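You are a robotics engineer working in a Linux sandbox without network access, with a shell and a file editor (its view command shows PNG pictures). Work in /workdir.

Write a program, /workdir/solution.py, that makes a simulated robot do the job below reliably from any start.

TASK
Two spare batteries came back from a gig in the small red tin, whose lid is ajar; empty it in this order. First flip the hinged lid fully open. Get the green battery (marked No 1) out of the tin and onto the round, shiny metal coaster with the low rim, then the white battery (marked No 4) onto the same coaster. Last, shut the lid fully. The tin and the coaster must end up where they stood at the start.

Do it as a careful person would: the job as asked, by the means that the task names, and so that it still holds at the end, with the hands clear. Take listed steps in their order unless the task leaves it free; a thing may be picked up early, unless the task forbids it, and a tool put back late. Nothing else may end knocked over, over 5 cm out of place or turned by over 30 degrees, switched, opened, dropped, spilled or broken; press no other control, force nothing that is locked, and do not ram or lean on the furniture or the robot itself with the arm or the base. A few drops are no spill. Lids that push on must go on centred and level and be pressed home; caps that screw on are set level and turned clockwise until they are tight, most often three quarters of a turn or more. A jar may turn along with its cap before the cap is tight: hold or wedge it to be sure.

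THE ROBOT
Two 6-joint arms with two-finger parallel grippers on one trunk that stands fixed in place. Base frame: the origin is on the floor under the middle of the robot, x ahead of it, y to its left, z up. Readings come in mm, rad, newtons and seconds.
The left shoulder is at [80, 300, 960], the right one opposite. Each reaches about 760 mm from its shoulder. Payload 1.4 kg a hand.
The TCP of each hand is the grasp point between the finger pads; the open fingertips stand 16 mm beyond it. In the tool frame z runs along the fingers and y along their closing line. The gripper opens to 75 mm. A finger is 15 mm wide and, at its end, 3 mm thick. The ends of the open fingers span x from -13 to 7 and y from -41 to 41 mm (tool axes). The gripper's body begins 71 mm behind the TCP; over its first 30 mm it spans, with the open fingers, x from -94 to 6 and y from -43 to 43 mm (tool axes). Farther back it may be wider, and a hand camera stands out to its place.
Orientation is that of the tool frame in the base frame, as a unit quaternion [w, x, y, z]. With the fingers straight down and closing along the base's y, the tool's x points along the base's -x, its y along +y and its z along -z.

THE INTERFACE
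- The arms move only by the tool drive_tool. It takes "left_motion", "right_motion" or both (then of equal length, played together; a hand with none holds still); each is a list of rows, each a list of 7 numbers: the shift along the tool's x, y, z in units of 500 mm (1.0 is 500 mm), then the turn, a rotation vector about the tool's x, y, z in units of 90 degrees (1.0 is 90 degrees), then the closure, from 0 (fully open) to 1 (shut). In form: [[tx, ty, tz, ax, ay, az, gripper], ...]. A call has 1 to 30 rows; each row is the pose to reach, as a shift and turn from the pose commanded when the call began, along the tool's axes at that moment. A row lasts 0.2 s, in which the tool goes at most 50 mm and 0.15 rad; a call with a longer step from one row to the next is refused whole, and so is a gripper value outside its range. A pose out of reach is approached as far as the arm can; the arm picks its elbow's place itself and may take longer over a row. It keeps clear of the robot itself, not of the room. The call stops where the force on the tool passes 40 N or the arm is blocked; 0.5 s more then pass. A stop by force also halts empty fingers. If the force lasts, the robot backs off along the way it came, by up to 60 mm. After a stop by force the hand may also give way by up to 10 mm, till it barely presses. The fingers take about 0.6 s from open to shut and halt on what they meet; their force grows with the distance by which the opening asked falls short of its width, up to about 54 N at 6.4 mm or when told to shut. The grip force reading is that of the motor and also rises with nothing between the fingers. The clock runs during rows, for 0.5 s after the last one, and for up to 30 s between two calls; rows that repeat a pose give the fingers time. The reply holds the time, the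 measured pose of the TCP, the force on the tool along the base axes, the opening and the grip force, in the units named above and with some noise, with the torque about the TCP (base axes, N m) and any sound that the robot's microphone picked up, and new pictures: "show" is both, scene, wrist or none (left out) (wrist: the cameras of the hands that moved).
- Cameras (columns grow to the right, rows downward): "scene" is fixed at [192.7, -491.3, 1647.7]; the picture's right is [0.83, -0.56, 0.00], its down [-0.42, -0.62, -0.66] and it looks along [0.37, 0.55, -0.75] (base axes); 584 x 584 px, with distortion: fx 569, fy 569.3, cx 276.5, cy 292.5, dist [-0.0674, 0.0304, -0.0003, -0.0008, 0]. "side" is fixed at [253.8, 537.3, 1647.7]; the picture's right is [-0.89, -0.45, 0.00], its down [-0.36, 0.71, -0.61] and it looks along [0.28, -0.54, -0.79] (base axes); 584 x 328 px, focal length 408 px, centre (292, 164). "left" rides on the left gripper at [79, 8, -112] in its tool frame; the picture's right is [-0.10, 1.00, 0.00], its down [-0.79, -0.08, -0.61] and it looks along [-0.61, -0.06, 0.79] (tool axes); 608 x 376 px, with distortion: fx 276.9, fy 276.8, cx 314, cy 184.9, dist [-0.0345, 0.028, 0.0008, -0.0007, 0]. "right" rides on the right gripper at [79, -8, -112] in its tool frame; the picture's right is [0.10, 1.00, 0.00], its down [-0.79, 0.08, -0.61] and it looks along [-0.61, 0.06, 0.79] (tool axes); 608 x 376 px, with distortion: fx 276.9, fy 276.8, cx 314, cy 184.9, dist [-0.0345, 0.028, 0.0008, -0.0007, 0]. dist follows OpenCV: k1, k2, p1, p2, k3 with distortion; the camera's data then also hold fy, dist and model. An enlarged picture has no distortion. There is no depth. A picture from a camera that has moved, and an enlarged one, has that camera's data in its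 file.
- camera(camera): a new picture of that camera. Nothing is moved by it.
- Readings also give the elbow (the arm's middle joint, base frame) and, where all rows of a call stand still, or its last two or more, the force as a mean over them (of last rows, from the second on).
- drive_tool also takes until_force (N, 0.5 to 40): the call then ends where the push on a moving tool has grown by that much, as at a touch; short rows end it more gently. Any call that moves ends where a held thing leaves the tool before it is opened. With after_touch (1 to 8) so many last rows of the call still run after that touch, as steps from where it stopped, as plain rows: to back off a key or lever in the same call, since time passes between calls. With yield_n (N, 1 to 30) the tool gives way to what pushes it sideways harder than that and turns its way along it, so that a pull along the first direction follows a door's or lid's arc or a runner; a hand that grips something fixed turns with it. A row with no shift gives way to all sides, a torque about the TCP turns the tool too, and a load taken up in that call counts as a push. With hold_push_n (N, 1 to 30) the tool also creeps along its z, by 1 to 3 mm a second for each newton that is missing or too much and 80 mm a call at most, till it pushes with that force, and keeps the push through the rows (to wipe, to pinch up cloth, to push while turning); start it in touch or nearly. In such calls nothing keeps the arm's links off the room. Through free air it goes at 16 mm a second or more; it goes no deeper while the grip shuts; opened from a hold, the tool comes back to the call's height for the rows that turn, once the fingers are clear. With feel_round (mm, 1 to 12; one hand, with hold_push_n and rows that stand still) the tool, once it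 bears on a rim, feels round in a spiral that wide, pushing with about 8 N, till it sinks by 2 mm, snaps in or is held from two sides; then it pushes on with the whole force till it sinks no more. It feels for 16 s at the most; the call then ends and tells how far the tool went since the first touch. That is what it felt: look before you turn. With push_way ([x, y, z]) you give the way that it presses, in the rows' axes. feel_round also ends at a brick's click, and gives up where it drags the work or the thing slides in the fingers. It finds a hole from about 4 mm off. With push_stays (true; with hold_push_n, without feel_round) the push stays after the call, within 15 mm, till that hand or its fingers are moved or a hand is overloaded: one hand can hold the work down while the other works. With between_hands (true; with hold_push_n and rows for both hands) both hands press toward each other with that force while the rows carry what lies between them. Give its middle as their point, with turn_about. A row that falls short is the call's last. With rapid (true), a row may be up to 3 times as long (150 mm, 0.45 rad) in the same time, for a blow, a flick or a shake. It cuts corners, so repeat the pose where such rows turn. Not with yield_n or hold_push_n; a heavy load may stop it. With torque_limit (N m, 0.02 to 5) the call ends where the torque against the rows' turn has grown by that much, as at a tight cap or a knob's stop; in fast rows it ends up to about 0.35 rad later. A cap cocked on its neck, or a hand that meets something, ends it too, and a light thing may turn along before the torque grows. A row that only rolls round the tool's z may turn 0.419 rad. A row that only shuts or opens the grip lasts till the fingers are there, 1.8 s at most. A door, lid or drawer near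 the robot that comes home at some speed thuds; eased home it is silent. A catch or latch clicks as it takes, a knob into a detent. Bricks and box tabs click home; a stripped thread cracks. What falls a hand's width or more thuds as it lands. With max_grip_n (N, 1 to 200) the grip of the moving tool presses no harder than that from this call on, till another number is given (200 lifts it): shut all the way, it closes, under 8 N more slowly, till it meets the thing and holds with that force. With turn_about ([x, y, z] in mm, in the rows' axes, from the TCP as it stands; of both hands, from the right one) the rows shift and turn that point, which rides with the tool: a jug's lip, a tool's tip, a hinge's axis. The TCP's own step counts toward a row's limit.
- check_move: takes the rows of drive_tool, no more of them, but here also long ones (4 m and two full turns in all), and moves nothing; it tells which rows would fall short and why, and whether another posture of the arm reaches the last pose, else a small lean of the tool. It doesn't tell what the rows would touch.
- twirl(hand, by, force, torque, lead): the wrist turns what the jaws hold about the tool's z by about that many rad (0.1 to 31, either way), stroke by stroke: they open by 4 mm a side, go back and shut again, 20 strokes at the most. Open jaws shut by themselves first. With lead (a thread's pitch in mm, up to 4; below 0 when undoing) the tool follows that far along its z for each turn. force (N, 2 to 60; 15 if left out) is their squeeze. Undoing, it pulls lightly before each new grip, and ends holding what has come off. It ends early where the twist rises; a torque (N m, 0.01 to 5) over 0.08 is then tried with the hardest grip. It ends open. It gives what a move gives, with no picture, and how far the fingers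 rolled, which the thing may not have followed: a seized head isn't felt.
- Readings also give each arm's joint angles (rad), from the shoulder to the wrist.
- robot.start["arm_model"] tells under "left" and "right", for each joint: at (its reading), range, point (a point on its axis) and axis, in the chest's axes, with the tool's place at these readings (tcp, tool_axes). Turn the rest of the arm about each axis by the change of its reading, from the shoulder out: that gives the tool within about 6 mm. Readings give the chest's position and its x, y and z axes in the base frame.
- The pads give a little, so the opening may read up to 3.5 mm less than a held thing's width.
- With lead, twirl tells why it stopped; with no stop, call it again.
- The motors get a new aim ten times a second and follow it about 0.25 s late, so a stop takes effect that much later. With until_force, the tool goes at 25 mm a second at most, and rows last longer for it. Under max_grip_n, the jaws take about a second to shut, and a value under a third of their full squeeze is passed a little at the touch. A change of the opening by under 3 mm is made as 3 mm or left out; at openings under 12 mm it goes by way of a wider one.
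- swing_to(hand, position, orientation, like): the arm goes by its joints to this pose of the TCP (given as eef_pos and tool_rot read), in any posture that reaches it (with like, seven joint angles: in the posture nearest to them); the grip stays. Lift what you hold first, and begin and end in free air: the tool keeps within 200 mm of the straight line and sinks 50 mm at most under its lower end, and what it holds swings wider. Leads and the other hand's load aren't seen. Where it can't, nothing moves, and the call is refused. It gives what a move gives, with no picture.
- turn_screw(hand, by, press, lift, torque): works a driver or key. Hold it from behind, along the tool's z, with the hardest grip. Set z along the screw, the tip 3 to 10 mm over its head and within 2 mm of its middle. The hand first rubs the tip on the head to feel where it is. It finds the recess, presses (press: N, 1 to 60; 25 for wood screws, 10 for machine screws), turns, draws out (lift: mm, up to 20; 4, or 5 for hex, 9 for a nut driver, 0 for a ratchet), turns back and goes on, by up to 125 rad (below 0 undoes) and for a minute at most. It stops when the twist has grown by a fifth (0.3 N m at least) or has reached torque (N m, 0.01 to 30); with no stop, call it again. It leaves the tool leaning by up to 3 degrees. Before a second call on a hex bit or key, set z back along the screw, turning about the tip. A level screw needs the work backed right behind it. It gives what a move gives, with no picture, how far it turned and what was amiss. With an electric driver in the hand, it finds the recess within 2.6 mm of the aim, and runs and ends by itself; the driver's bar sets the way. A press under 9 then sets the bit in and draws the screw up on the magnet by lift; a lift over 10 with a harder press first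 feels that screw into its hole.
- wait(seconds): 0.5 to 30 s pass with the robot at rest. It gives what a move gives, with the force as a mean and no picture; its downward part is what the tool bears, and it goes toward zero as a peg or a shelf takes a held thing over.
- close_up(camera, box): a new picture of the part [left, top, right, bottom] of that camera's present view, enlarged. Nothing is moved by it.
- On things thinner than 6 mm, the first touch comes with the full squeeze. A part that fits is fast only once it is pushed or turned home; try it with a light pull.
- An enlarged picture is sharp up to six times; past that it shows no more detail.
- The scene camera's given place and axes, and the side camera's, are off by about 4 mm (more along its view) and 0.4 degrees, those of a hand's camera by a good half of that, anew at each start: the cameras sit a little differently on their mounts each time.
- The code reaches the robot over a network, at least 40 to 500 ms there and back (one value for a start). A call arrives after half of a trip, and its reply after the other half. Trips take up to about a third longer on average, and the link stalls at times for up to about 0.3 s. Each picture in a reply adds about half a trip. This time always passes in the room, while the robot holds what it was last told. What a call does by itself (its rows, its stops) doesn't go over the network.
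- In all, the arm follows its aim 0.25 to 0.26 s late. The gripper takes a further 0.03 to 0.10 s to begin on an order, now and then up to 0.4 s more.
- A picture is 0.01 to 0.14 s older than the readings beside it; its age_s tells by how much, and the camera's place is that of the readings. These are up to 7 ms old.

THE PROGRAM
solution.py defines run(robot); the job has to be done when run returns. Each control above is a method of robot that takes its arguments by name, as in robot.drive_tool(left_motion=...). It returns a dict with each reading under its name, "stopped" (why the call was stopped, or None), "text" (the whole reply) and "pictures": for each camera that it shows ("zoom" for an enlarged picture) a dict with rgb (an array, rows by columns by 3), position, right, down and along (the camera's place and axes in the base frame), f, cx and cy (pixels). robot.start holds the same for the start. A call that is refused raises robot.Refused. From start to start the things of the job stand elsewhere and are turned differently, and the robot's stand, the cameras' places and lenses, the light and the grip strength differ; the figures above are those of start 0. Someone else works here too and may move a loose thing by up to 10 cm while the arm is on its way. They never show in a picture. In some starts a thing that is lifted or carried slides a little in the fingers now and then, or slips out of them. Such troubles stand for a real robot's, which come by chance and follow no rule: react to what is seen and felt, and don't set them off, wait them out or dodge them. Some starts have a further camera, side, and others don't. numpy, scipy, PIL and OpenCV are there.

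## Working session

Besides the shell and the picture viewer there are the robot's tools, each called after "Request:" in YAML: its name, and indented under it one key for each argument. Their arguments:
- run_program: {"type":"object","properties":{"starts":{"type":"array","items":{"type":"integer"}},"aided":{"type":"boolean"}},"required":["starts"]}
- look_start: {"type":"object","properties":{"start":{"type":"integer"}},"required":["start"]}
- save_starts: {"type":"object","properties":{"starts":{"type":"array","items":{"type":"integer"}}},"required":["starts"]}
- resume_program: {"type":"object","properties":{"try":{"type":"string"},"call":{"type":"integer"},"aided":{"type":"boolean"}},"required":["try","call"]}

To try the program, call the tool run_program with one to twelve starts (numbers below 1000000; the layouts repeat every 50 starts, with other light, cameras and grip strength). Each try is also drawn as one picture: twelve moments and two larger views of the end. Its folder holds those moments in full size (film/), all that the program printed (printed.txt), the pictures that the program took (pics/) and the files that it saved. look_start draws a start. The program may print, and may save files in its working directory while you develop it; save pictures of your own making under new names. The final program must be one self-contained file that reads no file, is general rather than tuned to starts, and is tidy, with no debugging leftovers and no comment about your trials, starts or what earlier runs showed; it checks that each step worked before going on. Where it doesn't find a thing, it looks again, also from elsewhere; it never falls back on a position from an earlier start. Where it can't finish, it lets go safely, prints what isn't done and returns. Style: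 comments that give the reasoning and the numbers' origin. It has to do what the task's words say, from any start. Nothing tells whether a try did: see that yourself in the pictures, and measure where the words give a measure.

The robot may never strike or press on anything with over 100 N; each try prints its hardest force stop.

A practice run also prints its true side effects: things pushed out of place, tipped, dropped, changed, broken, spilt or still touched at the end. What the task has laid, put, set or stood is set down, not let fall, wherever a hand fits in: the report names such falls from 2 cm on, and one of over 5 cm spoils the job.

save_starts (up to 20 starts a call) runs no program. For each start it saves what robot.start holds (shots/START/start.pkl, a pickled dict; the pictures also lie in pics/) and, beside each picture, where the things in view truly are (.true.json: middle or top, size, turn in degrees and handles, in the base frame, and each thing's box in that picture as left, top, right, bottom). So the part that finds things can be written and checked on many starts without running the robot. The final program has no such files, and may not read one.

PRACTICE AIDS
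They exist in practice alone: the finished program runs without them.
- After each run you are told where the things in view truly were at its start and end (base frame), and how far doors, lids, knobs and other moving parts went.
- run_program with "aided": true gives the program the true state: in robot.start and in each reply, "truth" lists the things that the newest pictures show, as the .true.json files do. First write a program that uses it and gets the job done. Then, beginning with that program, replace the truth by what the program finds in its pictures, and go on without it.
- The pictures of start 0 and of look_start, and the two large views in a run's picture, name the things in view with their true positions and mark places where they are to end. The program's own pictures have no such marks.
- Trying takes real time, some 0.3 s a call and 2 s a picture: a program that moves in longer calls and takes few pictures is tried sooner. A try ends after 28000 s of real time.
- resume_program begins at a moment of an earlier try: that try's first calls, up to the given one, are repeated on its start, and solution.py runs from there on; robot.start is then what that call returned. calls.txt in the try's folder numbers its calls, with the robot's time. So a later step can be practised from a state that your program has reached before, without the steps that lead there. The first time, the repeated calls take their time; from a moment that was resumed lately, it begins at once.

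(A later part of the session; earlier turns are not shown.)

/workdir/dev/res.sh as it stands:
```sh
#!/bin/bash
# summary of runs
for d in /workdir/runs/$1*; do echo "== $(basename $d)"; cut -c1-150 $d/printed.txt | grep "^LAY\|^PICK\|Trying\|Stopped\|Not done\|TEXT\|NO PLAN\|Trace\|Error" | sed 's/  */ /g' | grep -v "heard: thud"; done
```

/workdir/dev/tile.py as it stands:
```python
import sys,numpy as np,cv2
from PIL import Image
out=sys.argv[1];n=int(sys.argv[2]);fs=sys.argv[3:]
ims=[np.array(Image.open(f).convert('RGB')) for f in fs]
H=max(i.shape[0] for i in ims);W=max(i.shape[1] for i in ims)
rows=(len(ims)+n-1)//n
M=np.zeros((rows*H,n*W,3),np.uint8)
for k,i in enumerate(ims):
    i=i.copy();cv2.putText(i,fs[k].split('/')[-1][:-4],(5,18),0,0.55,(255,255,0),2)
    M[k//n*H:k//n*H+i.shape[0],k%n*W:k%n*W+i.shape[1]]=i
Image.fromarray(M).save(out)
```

Request:
run_program:
  starts: [52,57,94,91]
  aided: true

```text
start 52: the program ran to its end; ended at 452 s after 215 calls; force stops 0; side effects: none; picture: runs/032_start52/film.png
truly, at the start (base frame, mm): pick tin lid middle [621.0, 101.0, 971.0], turned to 29.6 degrees (shut 0.0, open 115.0); rechargeable battery middle [608.0, 110.0, 942.0], turned -90.0 degrees; metal coaster middle [760.0, -3.0, 937.0], turned 48.0 degrees; rechargeable battery middle [633.0, 90.0, 942.0], turned -90.0 degrees; clear key middle [620.0, 369.0, 946.0], slid to -0.0 (shut 0.0, open 2.0); keypad full stop key middle [620.0, 388.0, 946.0], slid to -0.0 (shut 0.0, open 2.0); keypad zero key middle [620.0, 416.0, 946.0], slid to -0.0 (shut 0.0, open 2.0); keypad enter key middle [640.0, 369.0, 947.0], slid to -0.0 (shut 0.0, open 2.0); desk up key middle [482.0, -546.0, 887.0], slid to -0.0 (shut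 0.0, open 2.0); keypad three key middle [640.0, 388.0, 947.0], slid to -0.0 (shut 0.0, open 2.0); keypad two key middle [640.0, 406.0, 947.0], slid to -0.0 (shut 0.0, open 2.0); keypad equals key middle [661.0, 369.0, 948.0], slid to -0.0 (shut 0.0, open 2.0); keypad six key middle [661.0, 388.0, 948.0], slid to -0.0 (shut 0.0, open 2.0); desk down key middle [482.0, -572.0, 887.0], slid to -0.0 (shut 0.0, open 2.0); mouse pad middle [685.0, -301.0, 934.0], turned -90.0 degrees; keypad plus key middle [682.0, 369.0, 950.0], slid to -0.0 (shut 0.0, open 2.0)
truly, at the end (base frame, mm): pick tin lid middle [617.0, 97.0, 954.0], turned to -0.0 degrees (shut 0.0, open 115.0); rechargeable battery middle [757.0, -21.0, 948.0], turned -31.0 degrees; metal coaster middle [760.0, -3.0, 937.0], turned 48.0 degrees; rechargeable battery middle [740.0, 0.0, 948.0], turned -34.0 degrees; clear key middle [620.0, 369.0, 946.0], slid to -0.0 (shut 0.0, open 2.0); keypad full stop key middle [620.0, 388.0, 946.0], slid to -0.0 (shut 0.0, open 2.0); keypad enter key middle [640.0, 369.0, 947.0], slid to -0.0 (shut 0.0, open 2.0); keypad zero key middle [620.0, 416.0, 946.0], slid to -0.0 (shut 0.0, open 2.0); keypad three key middle [640.0, 388.0, 947.0], slid to -0.0 (shut 0.0, open 2.0); keypad two key middle [640.0, 406.0, 947.0], slid to -0.0 (shut 0.0, open 2.0); right arrow key middle [620.0, 449.0, 946.0], slid to -0.0 (shut 0.0, open 2.0); keypad equals key middle [661.0, 369.0, 948.0], slid to -0.0 (shut 0.0, open 2.0); keypad six key middle [661.0, 388.0, 948.0], slid to -0.0 (shut 0.0, open 2.0); down arrow key middle [620.0, 468.0, 946.0], slid to -0.0 (shut 0.0, open 2.0); keypad plus key middle [682.0, 369.0, 950.0], slid to -0.0 (shut 0.0, open 2.0); left arrow key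 middle [620.0, 486.0, 946.0], slid to -0.0 (shut 0.0, open 2.0)
truly, parts that move: pick tin lid turns from 0 (shut) to 115 (open) degrees: 29.6 at the start, -0 to 114.7 on the way, -0 at the end; clear key slides from 0 (shut) to 2 (open) mm: -0 at the start, -0 to -0 on the way, -0 at the end; keypad full stop key slides from 0 (shut) to 2 (open) mm: -0 at the start, -0 to -0 on the way, -0 at the end; keypad zero key slides from 0 (shut) to 2 (open) mm: -0 at the start, -0 to -0 on the way, -0 at the end; keypad enter key slides from 0 (shut) to 2 (open) mm: -0 at the start, -0 to -0 on the way, -0 at the end; desk up key slides from 0 (shut) to 2 (open) mm: -0 at the start, -0 to -0 on the way, -0 at the end; keypad three key slides from 0 (shut) to 2 (open) mm: -0 at the start, -0 to -0 on the way, -0 at the end; keypad two key slides from 0 (shut) to 2 (open) mm: -0 at the start, -0 to -0 on the way, -0 at the end
950.2] yaw 44 true [740.   0. 948.] 4.1s
Done: lay the white battery on the coaster
    right to [ 427.5 -302.8 1060. ] miss [ 0.7 -0.9 -0.7] w 75.0 t 388.9 F [3.5, 0.4, 1.1]
    left to [ 569.2  111.9 1062.4] miss [ 1.3 -0.6  1.7] w 75.0 t 394.7 F [-5.1, 1.8, -2.0]
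  [83] fit tin left q 0.87 s 1.6 tin [615.4 100.6] yaw -39.9 lid 114.1 co [755.8  -1.6] desk 935.3 0.1s
    open 0.0 -> 0.0 t 401.5
    left to [ 607.9  207.  1033.4] miss [2.1 0.7 4.6] w 0.0 t 410.1 F [-3.4, 0.8, -0.5]
  [84] fit tin left q 0.97 s 1.5 tin [615.2 100.8] yaw -39.9 lid 114.1 co [755.7  -1.5] desk 935.4 0.1s
    left to [ 607.7  208.9 1032.1] miss [1.  0.4 3. ] w 0.0 t 412.1 F [-6.6, -1.5, -1.4]
    left to [ 607.7  208.9 1032.1] miss [ 0.4 -0.3  2.4] w 0.0 t 413.7 F [-5.7, -0.7, -0.9]
  [85] fit tin left q 0.98 s 0.7 tin [615.2 100.8] yaw -39.9 lid 114.2 co [755.7  -1.5] desk 935.4 0.1s
    left to [ 635.2  175.1 1007.6] miss [ 1.2 -0.4  0.9] w 0.0 t 418.1 F [-6.3, 0.3, -0.9]
    left to [ 635.2  175.1 1007.6] miss [ 1.1 -0.3  0.9] w 0.0 t 419.7 F [-5.8, 0.7, -0.5]
    left to [ 635.2  175.1 1007.6] miss [0.  0.1 0.1] w 0.0 t 421.2 F [-2.3, -0.3, 0.4]
    left to [585.4 114.9 991.9] miss [ 0.8 -0.8  3.4] w 0.0 t 428.6 F [5.9, 0.7, 0.2]
TEXT heard: thud
    left to [583.7 113.1 978.5] miss [ 0.   0.2 -3.4] w 0.0 t 431.8 F [3.0, 1.0, 1.7]
    left to [ 556.1  146.6 1010.1] miss [-1.5  0.2  1.4] w 0.0 t 436.3 F [5.3, -1.4, 0.0]
    left to [ 568.3  144.5 1051. ] miss [-0.2 -0.2  1.7] w 74.9 t 439.9 F [-6.3, 1.7, -2.3]
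  [86] fit tin left q 0.99 s 1.1 tin [614.7  98.1] yaw -39.6 lid -0.3 co [755.7  -1.5] desk 935.4 0.1s
Done: shut the lid
    left to [ 644.1   26.9 1056.9] miss [1.8 0.7 1.2] w 74.9 t 443.2 F [-7.2, 2.3, -3.2]
  [87] fit coaster left q 0.96 s 1.3 tin [614.7  98.5] yaw -39.5 lid -0.3 co [755.8  -1.7] desk 935.3 0.1s
  [88] green 0.75 coaster [753.8 -20.9 950.3] yaw 59 true [757. -21. 948.] 0.3s
  [89] white 0.78 coaster [735.5   0.  950.3] yaw 56 true [740.   0. 948.] 0.4s
    left to [ 643.8   25.4 1058.8] miss [ 0.6 -0.8  2.8] w 74.9 t 446.3 F [-6.9, 1.7, -3.0]
  [90] fit coaster left q 0.96 s 0.2 tin [614.7  98.5] yaw -39.5 lid -0.3 co [755.8  -1.7] desk 935.3 0.1s
  [91] green 0.74 coaster [753.4 -20.7 950.3] yaw 56 true [757. -21. 948.] 0.3s
  [92] white 0.78 coaster [736.    0.7 950.3] yaw 61 true [740.   0. 948.] 0.3s
Done: see that both batteries still lie on the coaster
    left to [ 431.7  301.8 1060. ] miss [ 1.3 -1.7 -0.8] w 74.9 t 452.3 F [3.2, -0.2, 2.6]

start 57: the program ran to its end; ended at 449 s after 232 calls; force stops 0; side effects: none; picture: runs/032_start57/film.png
truly, at the start (base frame, mm): pick tin lid middle [621.0, 101.0, 971.0], turned to 29.6 degrees (shut 0.0, open 115.0); rechargeable battery middle [608.0, 110.0, 942.0], turned -90.0 degrees; metal coaster middle [737.0, -31.0, 937.0], turned -114.0 degrees; rechargeable battery middle [633.0, 90.0, 942.0], turned -90.0 degrees; mouse pad middle [685.0, -301.0, 934.0], turned -90.0 degrees; pick tin middle [620.0, 100.0, 943.0], turned -40.0 degrees; desk mat middle [682.0, 113.0, 932.0], turned -90.0 degrees; mouse middle [750.0, -423.0, 958.0], turned -90.0 degrees; keyboard middle [670.0, 570.0, 942.0], turned -90.0 degrees; left mouse key middle [786.0, -418.0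, 967.0], slid to -0.0 (shut 0.0, open 1.0); right mouse key middle [786.0, -442.0, 964.0], slid to -0.0 (shut 0.0, open 1.0)
truly, at the end (base frame, mm): pick tin lid middle [618.0, 97.0, 954.0], turned to -0.0 degrees (shut 0.0, open 115.0); rechargeable battery middle [742.0, -52.0, 948.0], turned -47.0 degrees; metal coaster middle [737.0, -30.0, 937.0], turned -115.0 degrees; rechargeable battery middle [722.0, -32.0, 948.0], turned -43.0 degrees; clear key middle [620.0, 369.0, 946.0], slid to -0.0 (shut 0.0, open 2.0); keypad enter key middle [640.0, 369.0, 947.0], slid to -0.0 (shut 0.0, open 2.0); keypad zero key middle [620.0, 416.0, 946.0], slid to -0.0 (shut 0.0, open 2.0); keypad three key middle [640.0, 388.0, 947.0], slid to -0.0 (shut 0.0, open 2.0); keypad equals key middle [661.0, 369.0, 948.0], slid to -0.0 (shut 0.0, open 2.0); right arrow key middle [620.0, 449.0, 946.0], slid to -0.0 (shut 0.0, open 2.0); keypad six key middle [661.0, 388.0, 948.0], slid to -0.0 (shut 0.0, open 2.0); down arrow key middle [620.0, 468.0, 946.0], slid to -0.0 (shut 0.0, open 2.0); keypad plus key middle [682.0, 369.0, 950.0], slid to -0.0 (shut 0.0, open 2.0); mouse pad middle [685.0, -301.0, 934.0], turned -90.0 degrees; left arrow key middle [620.0, 486.0, 946.0], slid to -0.0 (shut 0.0, open 2.0); keypad nine key middle [682.0, 388.0, 950.0], slid to -0.0 (shut 0.0, open 2.0)
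truly, parts that move: pick tin lid turns from 0 (shut) to 115 (open) degrees: 29.6 at the start, -0 to 115 on the way, -0 at the end; left mouse key slides from 0 (shut) to 1 (open) mm: -0 at the start, -0 to -0 on the way, -0 at the end; right mouse key slides from 0 (shut) to 1 (open) mm: -0 at the start, -0 to -0 on the way, -0 at the end; clear key slides from 0 (shut) to 2 (open) mm: -0 at the start, -0 to -0 on the way, -0 at the end; keypad enter key slides from 0 (shut) to 2 (open) mm: -0 at the start, -0 to -0 on the way, -0 at the end; keypad zero key slides from 0 (shut) to 2 (open) mm: -0 at the start, -0 to -0 on the way, -0 at the end; keypad three key slides from 0 (shut) to 2 (open) mm: -0 at the start, -0 to -0 on the way, -0 at the end; right arrow key slides from 0 (shut) to 2 (open) mm: -0 at the start, -0 to -0 on the way, -0 at the end
er [717.9 -28.7 947.6] yaw 45 true [722. -32. 948.] 0.5s
    right to [ 625.9  -48.  1047.3] miss [0.4 0.8 2.3] w 74.9 t 383.2 F [7.6, 4.4, 3.1]
  [92] fit coaster right q 1.00 s 0.2 tin [616.9 102.3] yaw -39.9 lid 114.5 co [733.4 -26.8] desk 932.6 0.0s
  [93] green 0.61 coaster [738.6 -48.7 947.6] yaw 43 true [742. -52. 948.] 0.2s
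  [94] white 0.72 coaster [718.  -28.5 947.6] yaw 44 true [722. -32. 948.] 0.5s
Done: lay the white battery on the coaster
    right to [ 428.8 -296.6 1060. ] miss [ 1.2 -0.9 -0.4] w 74.9 t 390.3 F [5.1, 0.0, 2.5]
    left to [ 570.5  112.  1056.2] miss [ 0.4 -0.7  0.3] w 74.6 t 396.0 F [-3.5, 3.4, -1.3]
  [95] fit tin left q 0.97 s 1.1 tin [617.2 102.1] yaw -39.9 lid 114.6 co [733.4 -26.8] desk 932.6 0.1s
    open 0.0 -> 0.0 t 402.7
    left to [ 612.7  205.2 1024.7] miss [0.5 0.2 0.5] w 0.0 t 411.1 F [1.0, 1.0, 1.5]
  [96] fit tin left q 0.97 s 2.4 tin [617. 102.] yaw -39.8 lid 114.6 co [733.4 -26.9] desk 932.5 0.1s
    left to [ 613.5  205.7 1021.7] miss [ 0.1 -0.   2. ] w 0.0 t 413.0 F [-0.6, 1.0, 1.5]
    left to [641.3 172.  997.3] miss [1.  0.2 0.6] w 0.0 t 416.7 F [-7.3, 1.4, -1.0]
    left to [591.4 112.3 982.1] miss [ 0.2 -0.6  1.7] w 0.0 t 423.9 F [5.8, 0.2, 0.6]
TEXT heard: thud
    left to [589.8 110.4 968.6] miss [ 0.2 -0.4 -2.8] w 0.0 t 426.6 F [2.9, 0.9, -0.1]
    left to [561.8 144.5 999.8] miss [-0.7  0.5  0.8] w 0.0 t 431.1 F [1.0, -1.1, -1.0]
    left to [ 570.9  143.4 1041.5] miss [-0.2  1.1  0.7] w 74.9 t 435.3 F [-6.4, 0.7, -2.1]
  [97] fit tin left q 1.00 s 0.9 tin [616. 100.] yaw -39.6 lid -0.6 co [733.4 -26.9] desk 932.4 0.1s
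Done: shut the lid
    left to [ 625.1    4.6 1046.7] miss [1.3 0.7 2.6] w 74.9 t 438.7 F [-6.2, 3.1, -0.5]
  [98] fit coaster left q 0.96 s 0.9 tin [615.7 100.3] yaw -39.6 lid -0.6 co [733.7 -27.5] desk 932.4 0.0s
  [99] green 0.69 coaster [738.7 -50.4 947.4] yaw 44 true [742. -52. 948.] 0.2s
  [100] white 0.66 coaster [697.1 -35.2 947.4] yaw -21 true [722. -32. 948.] 0.3s
    left to [ 625.7    3.4 1047.8] miss [ 1.  -0.4  3.2] w 74.9 t 441.4 F [-3.7, 2.7, -1.6]
  [101] fit coaster left q 0.94 s 0.3 tin [615.8 100.3] yaw -39.5 lid -0.6 co [733.7 -27.5] desk 932.4 0.1s
  [102] green 0.70 coaster [738.8 -50.5 947.4] yaw 44 true [742. -52. 948.] 0.2s
  [103] white 0.68 coaster [696.7 -35.2 947.4] yaw -22 true [722. -32. 948.] 0.3s
NO PLAN
Done: see that both batteries still lie on the coaster
    left to [ 428.1  300.8 1060. ] miss [-1.8 -2.1  0.2] w 74.9 t 448.5 F [2.0, -0.5, 0.2]

start 94: the program ran to its end; ended at 434 s after 212 calls; force stops 0; side effects: none; picture: runs/032_start94/film.png
truly, at the start (base frame, mm): pick tin lid middle [571.0, 101.0, 971.0], turned to 29.6 degrees (shut 0.0, open 115.0); rechargeable battery middle [558.0, 110.0, 942.0], turned -90.0 degrees; metal coaster middle [734.0, -53.0, 937.0], turned 117.0 degrees; rechargeable battery middle [583.0, 90.0, 942.0], turned -90.0 degrees; clear key middle [570.0, 369.0, 946.0], slid to -0.0 (shut 0.0, open 2.0); keypad full stop key middle [570.0, 388.0, 946.0], slid to -0.0 (shut 0.0, open 2.0); keypad zero key middle [570.0, 416.0, 946.0], slid to -0.0 (shut 0.0, open 2.0); keypad enter key middle [590.0, 369.0, 947.0], slid to -0.0 (shut 0.0, open 2.0); keypad three key middle [590.0, 388.0, 947.0], slid to -0.0 (shut 0.0, open 2.0); right arrow key middle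 [570.0, 449.0, 946.0], slid to -0.0 (shut 0.0, open 2.0); keypad two key middle [590.0, 406.0, 947.0], slid to -0.0 (shut 0.0, open 2.0); keypad one key middle [590.0, 425.0, 947.0], slid to -0.0 (shut 0.0, open 2.0); down arrow key middle [570.0, 468.0, 946.0], slid to -0.0 (shut 0.0, open 2.0); keypad equals key middle [611.0, 369.0, 948.0], slid to -0.0 (shut 0.0, open 2.0); keypad six key middle [611.0, 388.0, 948.0], slid to -0.0 (shut 0.0, open 2.0); left arrow key middle [570.0, 486.0, 946.0], slid to -0.0 (shut 0.0, open 2.0)
truly, at the end (base frame, mm): pick tin lid middle [566.0, 97.0, 954.0], turned to -0.0 degrees (shut 0.0, open 115.0); rechargeable battery middle [728.0, -76.0, 948.0], turned -44.0 degrees; metal coaster middle [734.0, -53.0, 937.0], turned 117.0 degrees; rechargeable battery middle [713.0, -52.0, 948.0], turned -43.0 degrees; clear key middle [570.0, 369.0, 946.0], slid to -0.0 (shut 0.0, open 2.0); keypad full stop key middle [570.0, 388.0, 946.0], slid to -0.0 (shut 0.0, open 2.0); keypad zero key middle [570.0, 416.0, 946.0], slid to -0.0 (shut 0.0, open 2.0); keypad enter key middle [590.0, 369.0, 947.0], slid to -0.0 (shut 0.0, open 2.0); keypad three key middle [590.0, 388.0, 947.0], slid to -0.0 (shut 0.0, open 2.0); keypad two key middle [590.0, 406.0, 947.0], slid to -0.0 (shut 0.0, open 2.0); right arrow key middle [570.0, 449.0, 946.0], slid to -0.0 (shut 0.0, open 2.0); keypad equals key middle [611.0, 369.0, 948.0], slid to -0.0 (shut 0.0, open 2.0); keypad one key middle [590.0, 425.0, 947.0], slid to -0.0 (shut 0.0, open 2.0); down arrow key middle [570.0, 468.0, 946.0], slid to -0.0 (shut 0.0, open 2.0); keypad six key middle [611.0, 388.0, 948.0], slid to -0.0 (shut 0.0, open 2.0); keypad five key middle [611.0, 406.0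, 948.0], slid to -0.0 (shut 0.0, open 2.0)
truly, parts that move: pick tin lid turns from 0 (shut) to 115 (open) degrees: 29.6 at the start, -0 to 114.8 on the way, -0 at the end; clear key slides from 0 (shut) to 2 (open) mm: -0 at the start, -0 to -0 on the way, -0 at the end; keypad full stop key slides from 0 (shut) to 2 (open) mm: -0 at the start, -0 to -0 on the way, -0 at the end; keypad zero key slides from 0 (shut) to 2 (open) mm: -0 at the start, -0 to -0 on the way, -0 at the end; keypad enter key slides from 0 (shut) to 2 (open) mm: -0 at the start, -0 to -0 on the way, -0 at the end; keypad three key slides from 0 (shut) to 2 (open) mm: -0 at the start, -0 to -0 on the way, -0 at the end; right arrow key slides from 0 (shut) to 2 (open) mm: -0 at the start, -0 to -0 on the way, -0 at the end; keypad two key slides from 0 (shut) to 2 (open) mm: -0 at the start, -0 to -0 on the way, -0 at the end
67.8 F [1.4, 0.5, 0.9]
    left to [ 524.1  122.4 1046.4] miss [ 1.1 -1.2  1.4] w 74.9 t 373.5 F [-3.5, 2.7, -1.9]
  [77] fit tin left q 0.96 s 2.2 tin [578.  101.4] yaw -39.9 lid 114.2 co [741.7 -52.9] desk 933.5 0.1s
    open 0.0 -> 0.0 t 379.9
    left to [ 576.1  209.6 1021.9] miss [-0.6  0.4 -4. ] w 0.0 t 387.6 F [0.0, 0.3, 1.6]
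  [78] fit tin left q 0.98 s 1.7 tin [577.9 101.3] yaw -40.0 lid 114.3 co [741.8 -53. ] desk 933.5 0.1s
    left to [ 576.3  209.2 1019.1] miss [-0.1  0.1  0.4] w 0.0 t 389.7 F [1.3, -0.4, 1.7]
    left to [593.6 169.7 993.9] miss [ 1.6 -0.   0.7] w 0.0 t 393.4 F [-3.8, 0.2, 0.2]
    left to [593.6 169.7 993.9] miss [-1.3 -0.1  3. ] w 0.0 t 394.8 F [-0.7, 0.1, 0.5]
    left to [593.6 169.7 993.9] miss [ 0.5 -0.5  1.6] w 0.0 t 396.5 F [-2.5, 0.4, -1.3]
    left to [548.3 116.4 973.6] miss [ 0.7 -0.6  0.8] w 0.0 t 402.1 F [5.4, 0.8, 0.6]
TEXT heard: thud
    left to [546.7 114.6 960.3] miss [ 0.  -0.6 -3.7] w 0.0 t 405.0 F [2.6, 1.2, 1.8]
    left to [529.3 154.7 993. ] miss [-0.2  0.5  0.6] w 0.0 t 409.5 F [3.6, -0.2, 0.3]
    left to [ 524.4  122.1 1043.9] miss [-0.6 -1.  -2.6] w 74.9 t 414.4 F [3.7, -0.4, 0.0]
  [79] fit tin left q 0.99 s 1.3 tin [575.8  99.5] yaw -38.2 lid -0.6 co [741.7 -53. ] desk 933.5 0.1s
Done: shut the lid
    left to [ 628.   -14.2 1034.4] miss [ 2.5 -0.4 -0.8] w 74.9 t 417.8 F [-5.0, 3.1, -1.0]
  [80] fit coaster left q 0.99 s 1.2 tin [575.7  99.2] yaw -38.2 lid -0.6 co [741.5 -52.7] desk 933.5 0.0s
  [81] green 0.66 coaster [735.3 -75.8 948.5] yaw 44 true [728. -76. 948.] 0.2s
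  [82] white 0.59 coaster [705.7 -66.5 948.5] yaw -136 true [713. -52. 948.] 0.3s
    left to [ 628.   -13.7 1036.2] miss [ 0.4 -1.1  3.2] w 74.9 t 420.5 F [-5.9, 2.7, -2.3]
  [83] fit coaster left q 0.97 s 1.1 tin [575.7  99.3] yaw -38.2 lid -0.6 co [741.4 -52.7] desk 933.5 0.0s
  [84] green 0.66 coaster [735.1 -75.8 948.5] yaw 45 true [728. -76. 948.] 0.2s
  [85] white 0.58 coaster [705.8 -66.3 948.5] yaw -136 true [713. -52. 948.] 0.3s
    left to [ 522.7  121.2 1045.7] miss [-1.2  0.2  0.2] w 74.9 t 424.4 F [5.2, -1.8, 1.9]
  [86] fit tin left q 1.00 s 0.8 tin [575.7  99.2] yaw -38.2 lid -0.6 co [741.5 -52.7] desk 933.4 0.1s
  [87] white 0.26 mat [606.5 130.3 940.4] yaw -56 true [713. -52. 948.] 0.2s
  [88] white 0.57 coaster [720.5 -51.8 948.4] yaw 44 true [713. -52. 948.] 3.6s
Done: see that both batteries still lie on the coaster
    left to [ 334.8  298.4 1060. ] miss [ 0.2 -1.  -2. ] w 74.9 t 433.4 F [2.4, -0.9, 2.0]

start 91: the program ran to its end; ended at 320 s after 144 calls; force stops 0; side effects: none; picture: runs/032_start91/film.png
truly, at the start (base frame, mm): pick tin lid middle [571.0, 151.0, 971.0], turned to 29.6 degrees (shut 0.0, open 115.0); rechargeable battery middle [558.0, 160.0, 942.0], turned -90.0 degrees; metal coaster middle [680.0, 24.0, 937.0], turned -125.0 degrees; rechargeable battery middle [583.0, 140.0, 942.0], turned -90.0 degrees; desk up key middle [432.0, -496.0, 887.0], slid to -0.0 (shut 0.0, open 2.0); pick tin middle [570.0, 150.0, 943.0], turned -40.0 degrees; keypad zero key middle [570.0, 466.0, 946.0], slid to -0.0 (shut 0.0, open 2.0); mouse pad middle [635.0, -251.0, 934.0], turned -90.0 degrees; desk mat middle [632.0, 163.0, 931.0], turned -90.0 degrees; right shift key middle [590.0, 576.0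, 947.0], slid to -0.0 (shut 0.0, open 2.0); mouse middle [700.0, -373.0, 958.0], turned -90.0 degrees; enter key middle [611.0, 572.0, 948.0], slid to -0.0 (shut 0.0, open 2.0); backslash key middle [632.0, 565.0, 950.0], slid to -0.0 (shut 0.0, open 2.0); left mouse key middle [736.0, -368.0, 967.0], slid to -0.0 (shut 0.0, open 1.0); backspace key middle [653.0, 570.0, 951.0], slid to -0.0 (shut 0.0, open 2.0); scroll wheel middle [736.0, -380.0, 965.0], turned to -0.0 degrees (shut 0.0, open 360.0)
truly, at the end (base frame, mm): pick tin lid middle [567.0, 147.0, 955.0], turned to 2.2 degrees (shut 0.0, open 115.0); rechargeable battery middle [665.0, 19.0, 948.0], turned -114.0 degrees; metal coaster middle [680.0, 24.0, 937.0], turned -125.0 degrees; rechargeable battery middle [678.0, 44.0, 948.0], turned -107.0 degrees; desk up key middle [432.0, -496.0, 887.0], slid to -0.0 (shut 0.0, open 2.0); pick tin middle [570.0, 150.0, 943.0], turned -39.0 degrees; keypad zero key middle [570.0, 466.0, 946.0], slid to -0.0 (shut 0.0, open 2.0); right arrow key middle [570.0, 499.0, 946.0], slid to -0.0 (shut 0.0, open 2.0); mouse pad middle [635.0, -251.0, 934.0], turned -90.0 degrees; keypad plus key middle [632.0, 419.0, 950.0], slid to -0.0 (shut 0.0, open 2.0); down arrow key middle [570.0, 518.0, 946.0], slid to -0.0 (shut 0.0, open 2.0); desk mat middle [632.0, 163.0, 932.0], turned -90.0 degrees; left arrow key middle [570.0, 536.0, 946.0], slid to -0.0 (shut 0.0, open 2.0); up arrow key middle [590.0, 518.0, 947.0], slid to -0.0 (shut 0.0, open 2.0); keypad minus key middle [653.0, 419.0, 951.0], slid to -0.0 (shut 0.0, open 2.0); calculator key middle [669.0, 419.0, 952.0], slid to -0.0 (shut 0.0, open 2.0)
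truly, parts that move: pick tin lid turns from 0 (shut) to 115 (open) degrees: 29.6 at the start, 2.2 to 113.9 on the way, 2.2 at the end; desk up key slides from 0 (shut) to 2 (open) mm: -0 at the start, -0 to -0 on the way, -0 at the end; keypad zero key slides from 0 (shut) to 2 (open) mm: -0 at the start, -0 to -0 on the way, -0 at the end; right shift key slides from 0 (shut) to 2 (open) mm: -0 at the start, -0 to -0 on the way, -0 at the end; enter key slides from 0 (shut) to 2 (open) mm: -0 at the start, -0 to -0 on the way, -0 at the end; backslash key slides from 0 (shut) to 2 (open) mm: -0 at the start, -0 to -0 on the way, -0 at the end; left mouse key slides from 0 (shut) to 1 (open) mm: -0 at the start, -0 to -0 on the way, -0 at the end; backspace key slides from 0 (shut) to 2 (open) mm: -0 at the start, -0 to -0 on the way, -0 at the end
 left to [ 621.3   44.6 1027. ] miss [0.6 0.5 0.4] w 74.6 t 258.0 F [-1.8, 1.9, -0.3]
  [56] fit coaster left q 1.00 s 0.3 tin [570. 151.] yaw -39.6 lid 113.8 co [679.   21.8] desk 935.7 0.0s
  [57] green 0.70 coaster [663.2  16.5 950.7] yaw -24 true [665.  19. 948.] 0.2s
  [58] white 0.74 coaster [676.   42.1 950.7] yaw -18 true [678.  44. 948.] 0.4s
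Done: lay the white battery on the coaster
    left to [ 545.8  140.7 1022.7] miss [0.6 0.5 1.3] w 74.6 t 262.9 F [4.7, -3.1, 0.7]
  [59] fit tin left q 0.95 s 0.7 tin [570.  151.1] yaw -39.7 lid 113.8 co [679.   21.8] desk 935.7 0.1s
    open 0.0 -> 0.0 t 270.1
    left to [ 570.1  261.9 1020.7] miss [0.8 0.6 2.2] w 0.0 t 278.3 F [-3.1, -1.3, 0.7]
  [60] fit tin left q 0.97 s 2.1 tin [570.1 150.5] yaw -39.5 lid 113.8 co [679.2  21.5] desk 935.6 0.1s
    left to [ 569.7  259.2 1018.2] miss [ 0.6 -0.6  3.8] w 0.0 t 280.8 F [-0.6, 0.2, -2.0]
    left to [ 569.7  259.2 1018.2] miss [-0.3 -0.7  2.6] w 0.0 t 282.4 F [6.9, 2.9, 2.5]
    left to [ 569.7  259.2 1018.2] miss [ 0.3 -0.6  1.7] w 0.0 t 284.0 F [6.5, 2.3, 1.7]
    left to [590.5 220.9 993.7] miss [ 0.2 -0.5 -1. ] w 0.0 t 287.8 F [-1.2, 0.6, 2.4]
    left to [545.1 165.7 974.6] miss [ 0.3 -0.7  1.2] w 0.0 t 294.9 F [4.4, 1.3, 0.3]
    left to [543.6 163.8 961.3] miss [-0.1 -1.1 -3.9] w 0.0 t 297.9 F [1.1, 0.5, 2.0]
    left to [522.8 203.2 993.7] miss [0.1 0.4 2.9] w 0.0 t 302.5 F [1.0, -0.2, -2.0]
    left to [ 528.2  182.6 1046.9] miss [ 0.2 -1.3 -2.4] w 74.9 t 307.0 F [-4.7, 0.9, -2.4]
  [61] fit tin left q 1.00 s 0.9 tin [569.3 148.4] yaw -39.3 lid 1.8 co [679.2  21.5] desk 935.6 0.1s
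Done: shut the lid
    left to [ 616.9   48.3 1020. ] miss [-0.6 -0.5 -0.9] w 74.9 t 310.7 F [-2.0, 1.6, 0.1]
  [62] fit coaster left q 1.00 s 1.0 tin [569.  147.4] yaw -39.5 lid 1.8 co [679.3  21.5] desk 935.5 0.1s
  [63] green 0.67 coaster [664.7  16.2 950.5] yaw -26 true [665.  19. 948.] 0.2s
  [64] white 0.83 coaster [677.5  41.5 950.5] yaw -15 true [678.  44. 948.] 0.5s
    left to [ 618.1   50.  1021.3] miss [-0.9  0.1  1.6] w 74.9 t 314.0 F [-7.1, 1.9, -2.7]
  [65] fit coaster left q 1.00 s 0.9 tin [569.  147.4] yaw -39.5 lid 1.8 co [679.3  21.5] desk 935.5 0.1s
  [66] green 0.66 coaster [664.6  16.5 950.5] yaw -26 true [665.  19. 948.] 0.2s
  [67] white 0.82 coaster [677.4  41.6 950.5] yaw -15 true [678.  44. 948.] 0.5s
Done: see that both batteries still lie on the coaster
    left to [ 336.1  301.4 1060. ] miss [ 1.4  1.4 -0.9] w 74.9 t 319.9 F [0.3, -0.5, 1.4]
```

```bash
cd /workdir/dev; sed -n '/^PAINT/,$p' p2.py; ./res.sh 032; ls ../runs/032_start57 | tr '\n' ' '
```

```text
PAINT = {"green": greenness, "white": greyness}
LEAST_SCORE = {"green": 0.42, "white": 0.6}         # the bright coaster itself can score 0.5 as white
SLEEVE_END = 16.2           # from the battery's middle; beyond it is the dark cap of the plus pole


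def hidden_by_tin(view, x):
    """The pixels that show the tin's outside or its lid rather than what lies in it."""
    height, width = view.free.shape
    uv = np.stack(grid(np.arange(0.5, width, 2), np.arange(0.5, height, 2)), 1)
    rays = view.rays(x, uv)
    body, *lid = (hits_box(*part, *rays) for part in tin_parts(x))
    mouth = np.array([[-43.5, -28.5, TIN_BOX[1, 2] - 0.1], [43.5, 28.5, TIN_BOX[1, 2]]])
    hidden = np.any(lid, 0) | body & ~hits_box(tin_frame(x), mouth, *rays)
    return cv2.resize(hidden.reshape(-1, (height + 1) // 2).T.astype(np.uint8), (width, height))


def battery_scores(view, x, layers, guesses, reach):
    """How well a battery at each guess (x, y, yaw) explains the picture, from 0 to 1.

    It needs its colour on the sleeve, an edge down both sides and at both ends, and a step to
    dark where the cap begins. Edges are taken between points `reach` mm to either side of them.
    """
    centres = np.column_stack([guesses[:, :2], floor_under(x, guesses) + CELL_RADIUS])
    axes, sight = turn(2, guesses[:, 2])[:, :, 0], unit(view.place(x)[:3, 3] - centres)
    across = unit(np.cross(axes, sight))
    frames = pose(np.stack([axes, across, np.cross(across, axes)], 2), centres)     # z faces the camera

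    def look(along, sideways, depth=None):
        """The layers at points on the battery's near side, or else at a given z."""
        along, sideways = grid(along, sideways)
        z = np.sqrt(np.maximum(CELL_RADIUS**2 - sideways**2, 0)) if depth is None else depth[:, None]
        points = carry(frames, np.stack([along, sideways, 0 * along], 1)) + z[..., None] * frames[:, None, :3, 2]
        values = sample(layers, view.project(x, points))
        return values[..., :3], values[..., 3], values[..., 4], values[..., 5]

    def mean(values, seen, unseen=0.5):
        # What can't be seen counts with a fifth of the weight.
        return (values * seen + 0.2 * unseen * (1 - seen)).sum(1) / (0.2 + 0.8 * seen).sum(1)

    def edge(inner, outer, unseen=0.5):
        step = norm(inner[0] - outer[0])
        return mean(0.8 * np.tanh(step / 0.35) + 0.2 * np.tanh(step / 1.5), inner[3] * outer[3], unseen)

    sleeve, band = np.linspace(3 - CELL_HALF, SLEEVE_END - 3, 7), [-3.5, 0, 3.5]
    _, paint, _, seen = look(sleeve, [-4.5, 0, 4.5])
    colour = mean(paint, seen) * np.minimum(seen.mean(1) / 0.5, 1)
    sides = [edge(*(look(sleeve, [side * (CELL_RADIUS + k * reach)]) for k in (-1, 1))) for side in (-1, 1)]
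    (bright, _, _, a), (dark, _, _, b) = (look([SLEEVE_END + k * reach], band) for k in (-1, 1))
    _, _, tint, c = look([SLEEVE_END + 3], band)
    cap = mean(np.tanh(np.maximum((bright - dark)[..., 1], 0) / 0.6) * (1 - 0.8 * tint * c), a * b)
    # Where an end faces the camera, the outline is the far side of that face.
    rim = CELL_RADIUS * np.sign((axes * sight).sum(1))
    ends = [edge(*(look([end * (CELL_HALF + k * reach)], [-1, 1], -end * rim) for k in (-1, 1))) for end in (-1, 1)]
    # A shaded face looks much like the cap. A guess that mixes them up leaves the true cap beyond its bare end.
    beyond = [look([-CELL_HALF - 3, -CELL_HALF - 5], [sideways], rim) for sideways in (-10, 0, 10)]
    left_over = np.minimum(edge(*beyond[:2], 0), edge(*beyond[1:], 0))
    inside = in_tin(x, carry(frames, corners([-CELL_HALF, -6, 0], [CELL_HALF, 6, 0])))
    through_wall = inside.any(1) & ~inside.all(1)
    shape = 0.24 * np.minimum(*sides) + 0.14 * sum(sides) + 0.3 * cap + 0.1 * sum(ends) - 0.2 * left_over
    return colour * shape - 0.15 * through_wall


def find_battery(view, x, colour, around, radius, last_axis=None):
    """The best battery of a colour lying within the radius of a point, and its score."""
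    mm = view.scale(x, around)
    seen = view.free * (1 - hidden_by_tin(view, x))
    tint = redness(view.rgb)**6 + greenness(view.rgb)       # the cap is grey, but mirrors some of the tin's red
    layers = np.dstack([np.log(view.rgb + 20), PAINT[colour](view.rgb), tint, seen]).astype(np.float32)

    def scores(guesses, reach):
        parts = np.array_split(guesses, len(guesses) // 4000 + 1)
        score = np.concatenate([battery_scores(view, x, layers, part, reach) for part in parts])
        # On the dark mat the cap hardly shows; then it is taken to point the way it did before.
        return score if last_axis is None else score + 0.03 * (turn(2, guesses[:, 2])[:, :, 0] @ last_axis - 1)

    # Only places with the right colour and some contrast nearby are worth trying at every yaw.
    places = around[:2] + np.stack(grid(*[np.arange(-radius, radius + 1, 2.5)] * 2), 1)
    uv = view.project(x, np.column_stack([places, floor_under(x, places) + CELL_RADIUS]))
    green = cv2.GaussianBlur(layers[..., 1], (0, 0), mm)
    contrast = cv2.morphologyEx(green, cv2.MORPH_GRADIENT, np.ones([int(20 * mm)] * 2, np.uint8))
    places = places[(sample(cv2.GaussianBlur(layers[..., 3] * seen, (0, 0), 2 * mm), uv) > 0.5) & (sample(contrast, uv) > 0.2)]
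    if not len(places):
        return None, 0.0
    k, yaw = grid(np.arange(len(places)), deg(np.arange(0, 360, 12)))
    guesses = np.column_stack([places[k], yaw])
    best = None, 0.0
    for guess in guesses[np.argsort(-scores(guesses, 2.5))[:12]]:
        for step, reach in ((1.0, 1.8), (0.4, 1.0)):
            near = guess + np.stack(grid(*[np.arange(-3, 4) * step] * 2, np.arange(-3, 4) * step * deg(2.5)), 1)
            score = scores(near, reach)
            guess = near[score.argmax()]
        centre = np.r_[guess[:2], floor_under(x, guess) + CELL_RADIUS]
        best = max(best, (Battery(centre, turn(2, guess[2])[:, 0]), float(score.max())), key=lambda found: found[1])
    return best
== 032_start52
PICK green cost 7.9 w 20.0 at [594.9 109.4 953.3]
LAY green cost 2.5 at [584.3 -3.1 942.2] yaw 0 twist 0 slope -0
PICK green cost 4.9 w 32.0 at [561.3 4.6 950.8]
LAY green cost 12.1 at [744.9 -33.7 950.5] yaw 55 twist -45 slope 0
PICK white cost 4.3 w 20.0 at [621.2 89.7 953.6]
LAY white cost 2.5 at [586. -0.6 942.4] yaw 0 twist 0 slope -0
PICK white cost 3.0 w 32.0 at [556.7 2.8 951.5]
LAY white cost 12.9 at [725.8 -12.7 951.7] yaw 55 twist -40 slope -6
== 032_start57
PICK green cost 8.5 w 20.0 at [599.9 114. 950.7]
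LAY green cost 2.1 at [577.5 11.8 939.5] yaw 0 twist 0 slope -0
Trying again: the coaster was not seen where it was expected
PICK green cost 4.9 w 32.0 at [546.7 12.8 947.7]
LAY green cost 6.3 at [724.1 -59.5 947.4] yaw 46 twist -31 slope 0
PICK white cost 3.1 w 20.0 at [629.9 94.1 950.9]
LAY white cost 2.3 at [575.9 12.8 939.8] yaw 0 twist 0 slope -0
PICK white cost 2.6 w 32.0 at [546. 12.3 948.8]
LAY white cost 7.4 at [708.8 -39. 948.3] yaw 46 twist -31 slope -3
NO PLAN
== 032_start91
PICK green cost 4.6 w 20.0 at [554.3 164.2 955.1]
LAY green cost 3.5 at [546. 64. 944.] yaw -15 twist 0 slope -3
PICK green cost 3.9 w 32.0 at [523.6 68.2 951.3]
LAY green cost 1.7 at [664.9 18.7 951. ] yaw -24 twist 0 slope 0
PICK white cost 5.4 w 20.0 at [582.2 139.6 953.2]
LAY white cost 7.5 at [673.5 44.1 952.6] yaw -16 twist -12 slope -3
== 032_start94
PICK green cost 7.9 w 20.0 at [557.2 110.9 952.1]
LAY green cost 3.0 at [536.9 -2.6 940.3] yaw 0 twist 0 slope 0
PICK green cost 4.9 w 32.0 at [510.3 -1.7 949. ]
LAY green cost 6.9 at [729. -82.5 948.7] yaw 44 twist -31 slope 0
PICK white cost 2.7 w 20.0 at [584.4 90.8 952.7]
LAY white cost 2.9 at [539.9 -0.2 940.8] yaw 0 twist 0 slope 0
PICK white cost 2.5 w 32.0 at [513.2 1.4 949.8]
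LAY white cost 10.0 at [712.9 -59.4 949.4] yaw 44 twist -40 slope -3
calls.txt d01_tin_scene.jpg d02_tin_scene.jpg d03_tin_scene.jpg d04_tin_side.jpg d05_tin_scene.jpg d06_tin_side.jpg d07_coaster_scene.jpg d08_coaster_scene.jpg d09_coaster_scene.jpg d100_b_white.jpg d101_coaster_left.jpg d102_b_green.jpg d103_b_white.jpg d10_coaster_side.jpg d11_coaster_scene.jpg d12_coaster_side.jpg d13_tin_left.jpg d14_tin_left.jpg d15_tin_left.jpg d16_tin_left.jpg d17_tin_left.jpg d18_tin_left.jpg d19_tin_left.jpg d20_tin_left.jpg d21_tin_left.jpg d22_b_green.jpg d23_b_white.jpg d24_coaster_left.jpg d25_tin_left.jpg d26_b_green.jpg d27_b_white.jpg d28_tin_left.jpg d29_tin_left.jpg d30_coaster_left.jpg d31_b_green.jpg d32_tin_right.jpg d33_coaster_right.jpg d34_coaster_scene.jpg d35_coaster_scene.jpg d36_coaster_scene.jpg d37_coaster_side.jpg d38_coaster_side.jpg d39_coaster_side.jpg d40_coaster_right.jpg d41_coaster_right.jpg d42_coaster_right.jpg d43_tin_right.jpg d44_coaster_right.jpg d45_b_green.jpg d46_coaster_right.jpg d47_tin_right.jpg d48_coaster_right.jpg d49_b_green.jpg d50_coaster_right.jpg d51_coaster_right.jpg d52_mv_right.jpg d53_mv_right.jpg d54_mv_right.jpg d55_mv_right.jpg d56_mv_right.jpg d57_mv_right.jpg d58_mv_right.jpg d59_coaster_right.jpg d60_b_green.jpg d61_coaster_right.jpg d62_b_green.jpg d63_tin_right.jpg d64_b_white.jpg d65_coaster_left.jpg d66_b_green.jpg d67_tin_left.jpg d68_b_white.jpg d69_tin_left.jpg d70_coaster_left.jpg d71_b_green.jpg d72_tin_left.jpg d73_coaster_left.jpg d74_b_white.jpg d75_coaster_right.jpg d76_b_green.jpg d77_tin_right.jpg d78_coaster_right.jpg d79_b_white.jpg d80_coaster_right.jpg d81_coaster_right.jpg d82_mv_right.jpg d83_mv_right.jpg d84_mv_right.jpg d85_mv_right.jpg d86_mv_right.jpg d87_mv_right.jpg d88_mv_right.jpg d89_coaster_right.jpg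 d90_b_green.jpg d91_b_white.jpg d92_coaster_right.jpg d93_b_green.jpg d94_b_white.jpg d95_tin_left.jpg d96_tin_left.jpg d97_tin_left.jpg d98_coaster_left.jpg d99_b_green.jpg film film.png pics printed.txt solution.py v01.pkl v02.pkl v03.pkl v04.pkl v05.pkl v06.pkl v07.pkl v08.pkl v09.pkl v10.pkl v100.pkl v101.pkl v102.pkl v103.pkl v11.pkl v12.pkl v13.pkl v14.pkl v15.pkl v16.pkl v17.pkl v18.pkl v19.pkl v20.pkl v21.pkl v22.pkl v23.pkl v24.pkl v25.pkl v26.pkl v27.pkl v28.pkl v29.pkl v30.pkl v31.pkl v32.pkl v33.pkl v34.pkl v35.pkl v36.pkl v37.pkl v38.pkl v39.pkl v40.pkl v41.pkl v42.pkl v43.pkl v44.pkl v45.pkl v46.pkl v47.pkl v48.pkl v49.pkl v50.pkl v51.pkl v59.pkl v60.pkl v61.pkl v62.pkl v63.pkl v64.pkl v65.pkl v66.pkl v67.pkl v68.pkl v69.pkl v70.pkl v71.pkl v72.pkl v73.pkl v74.pkl v75.pkl v76.pkl v77.pkl v78.pkl v79.pkl v80.pkl v81.pkl v89.pkl v90.pkl v91.pkl v92.pkl v93.pkl v94.pkl v95.pkl v96.pkl v97.pkl v98.pkl v99.pkl 
```

```bash
cd /workdir/runs; python3 ../dev/tile.py /tmp/a.png 2 032_start57/d100_* 032_start57/d94_* 032_start94/d82_* 032_start94/d88_*
```

```text
(no output)
```

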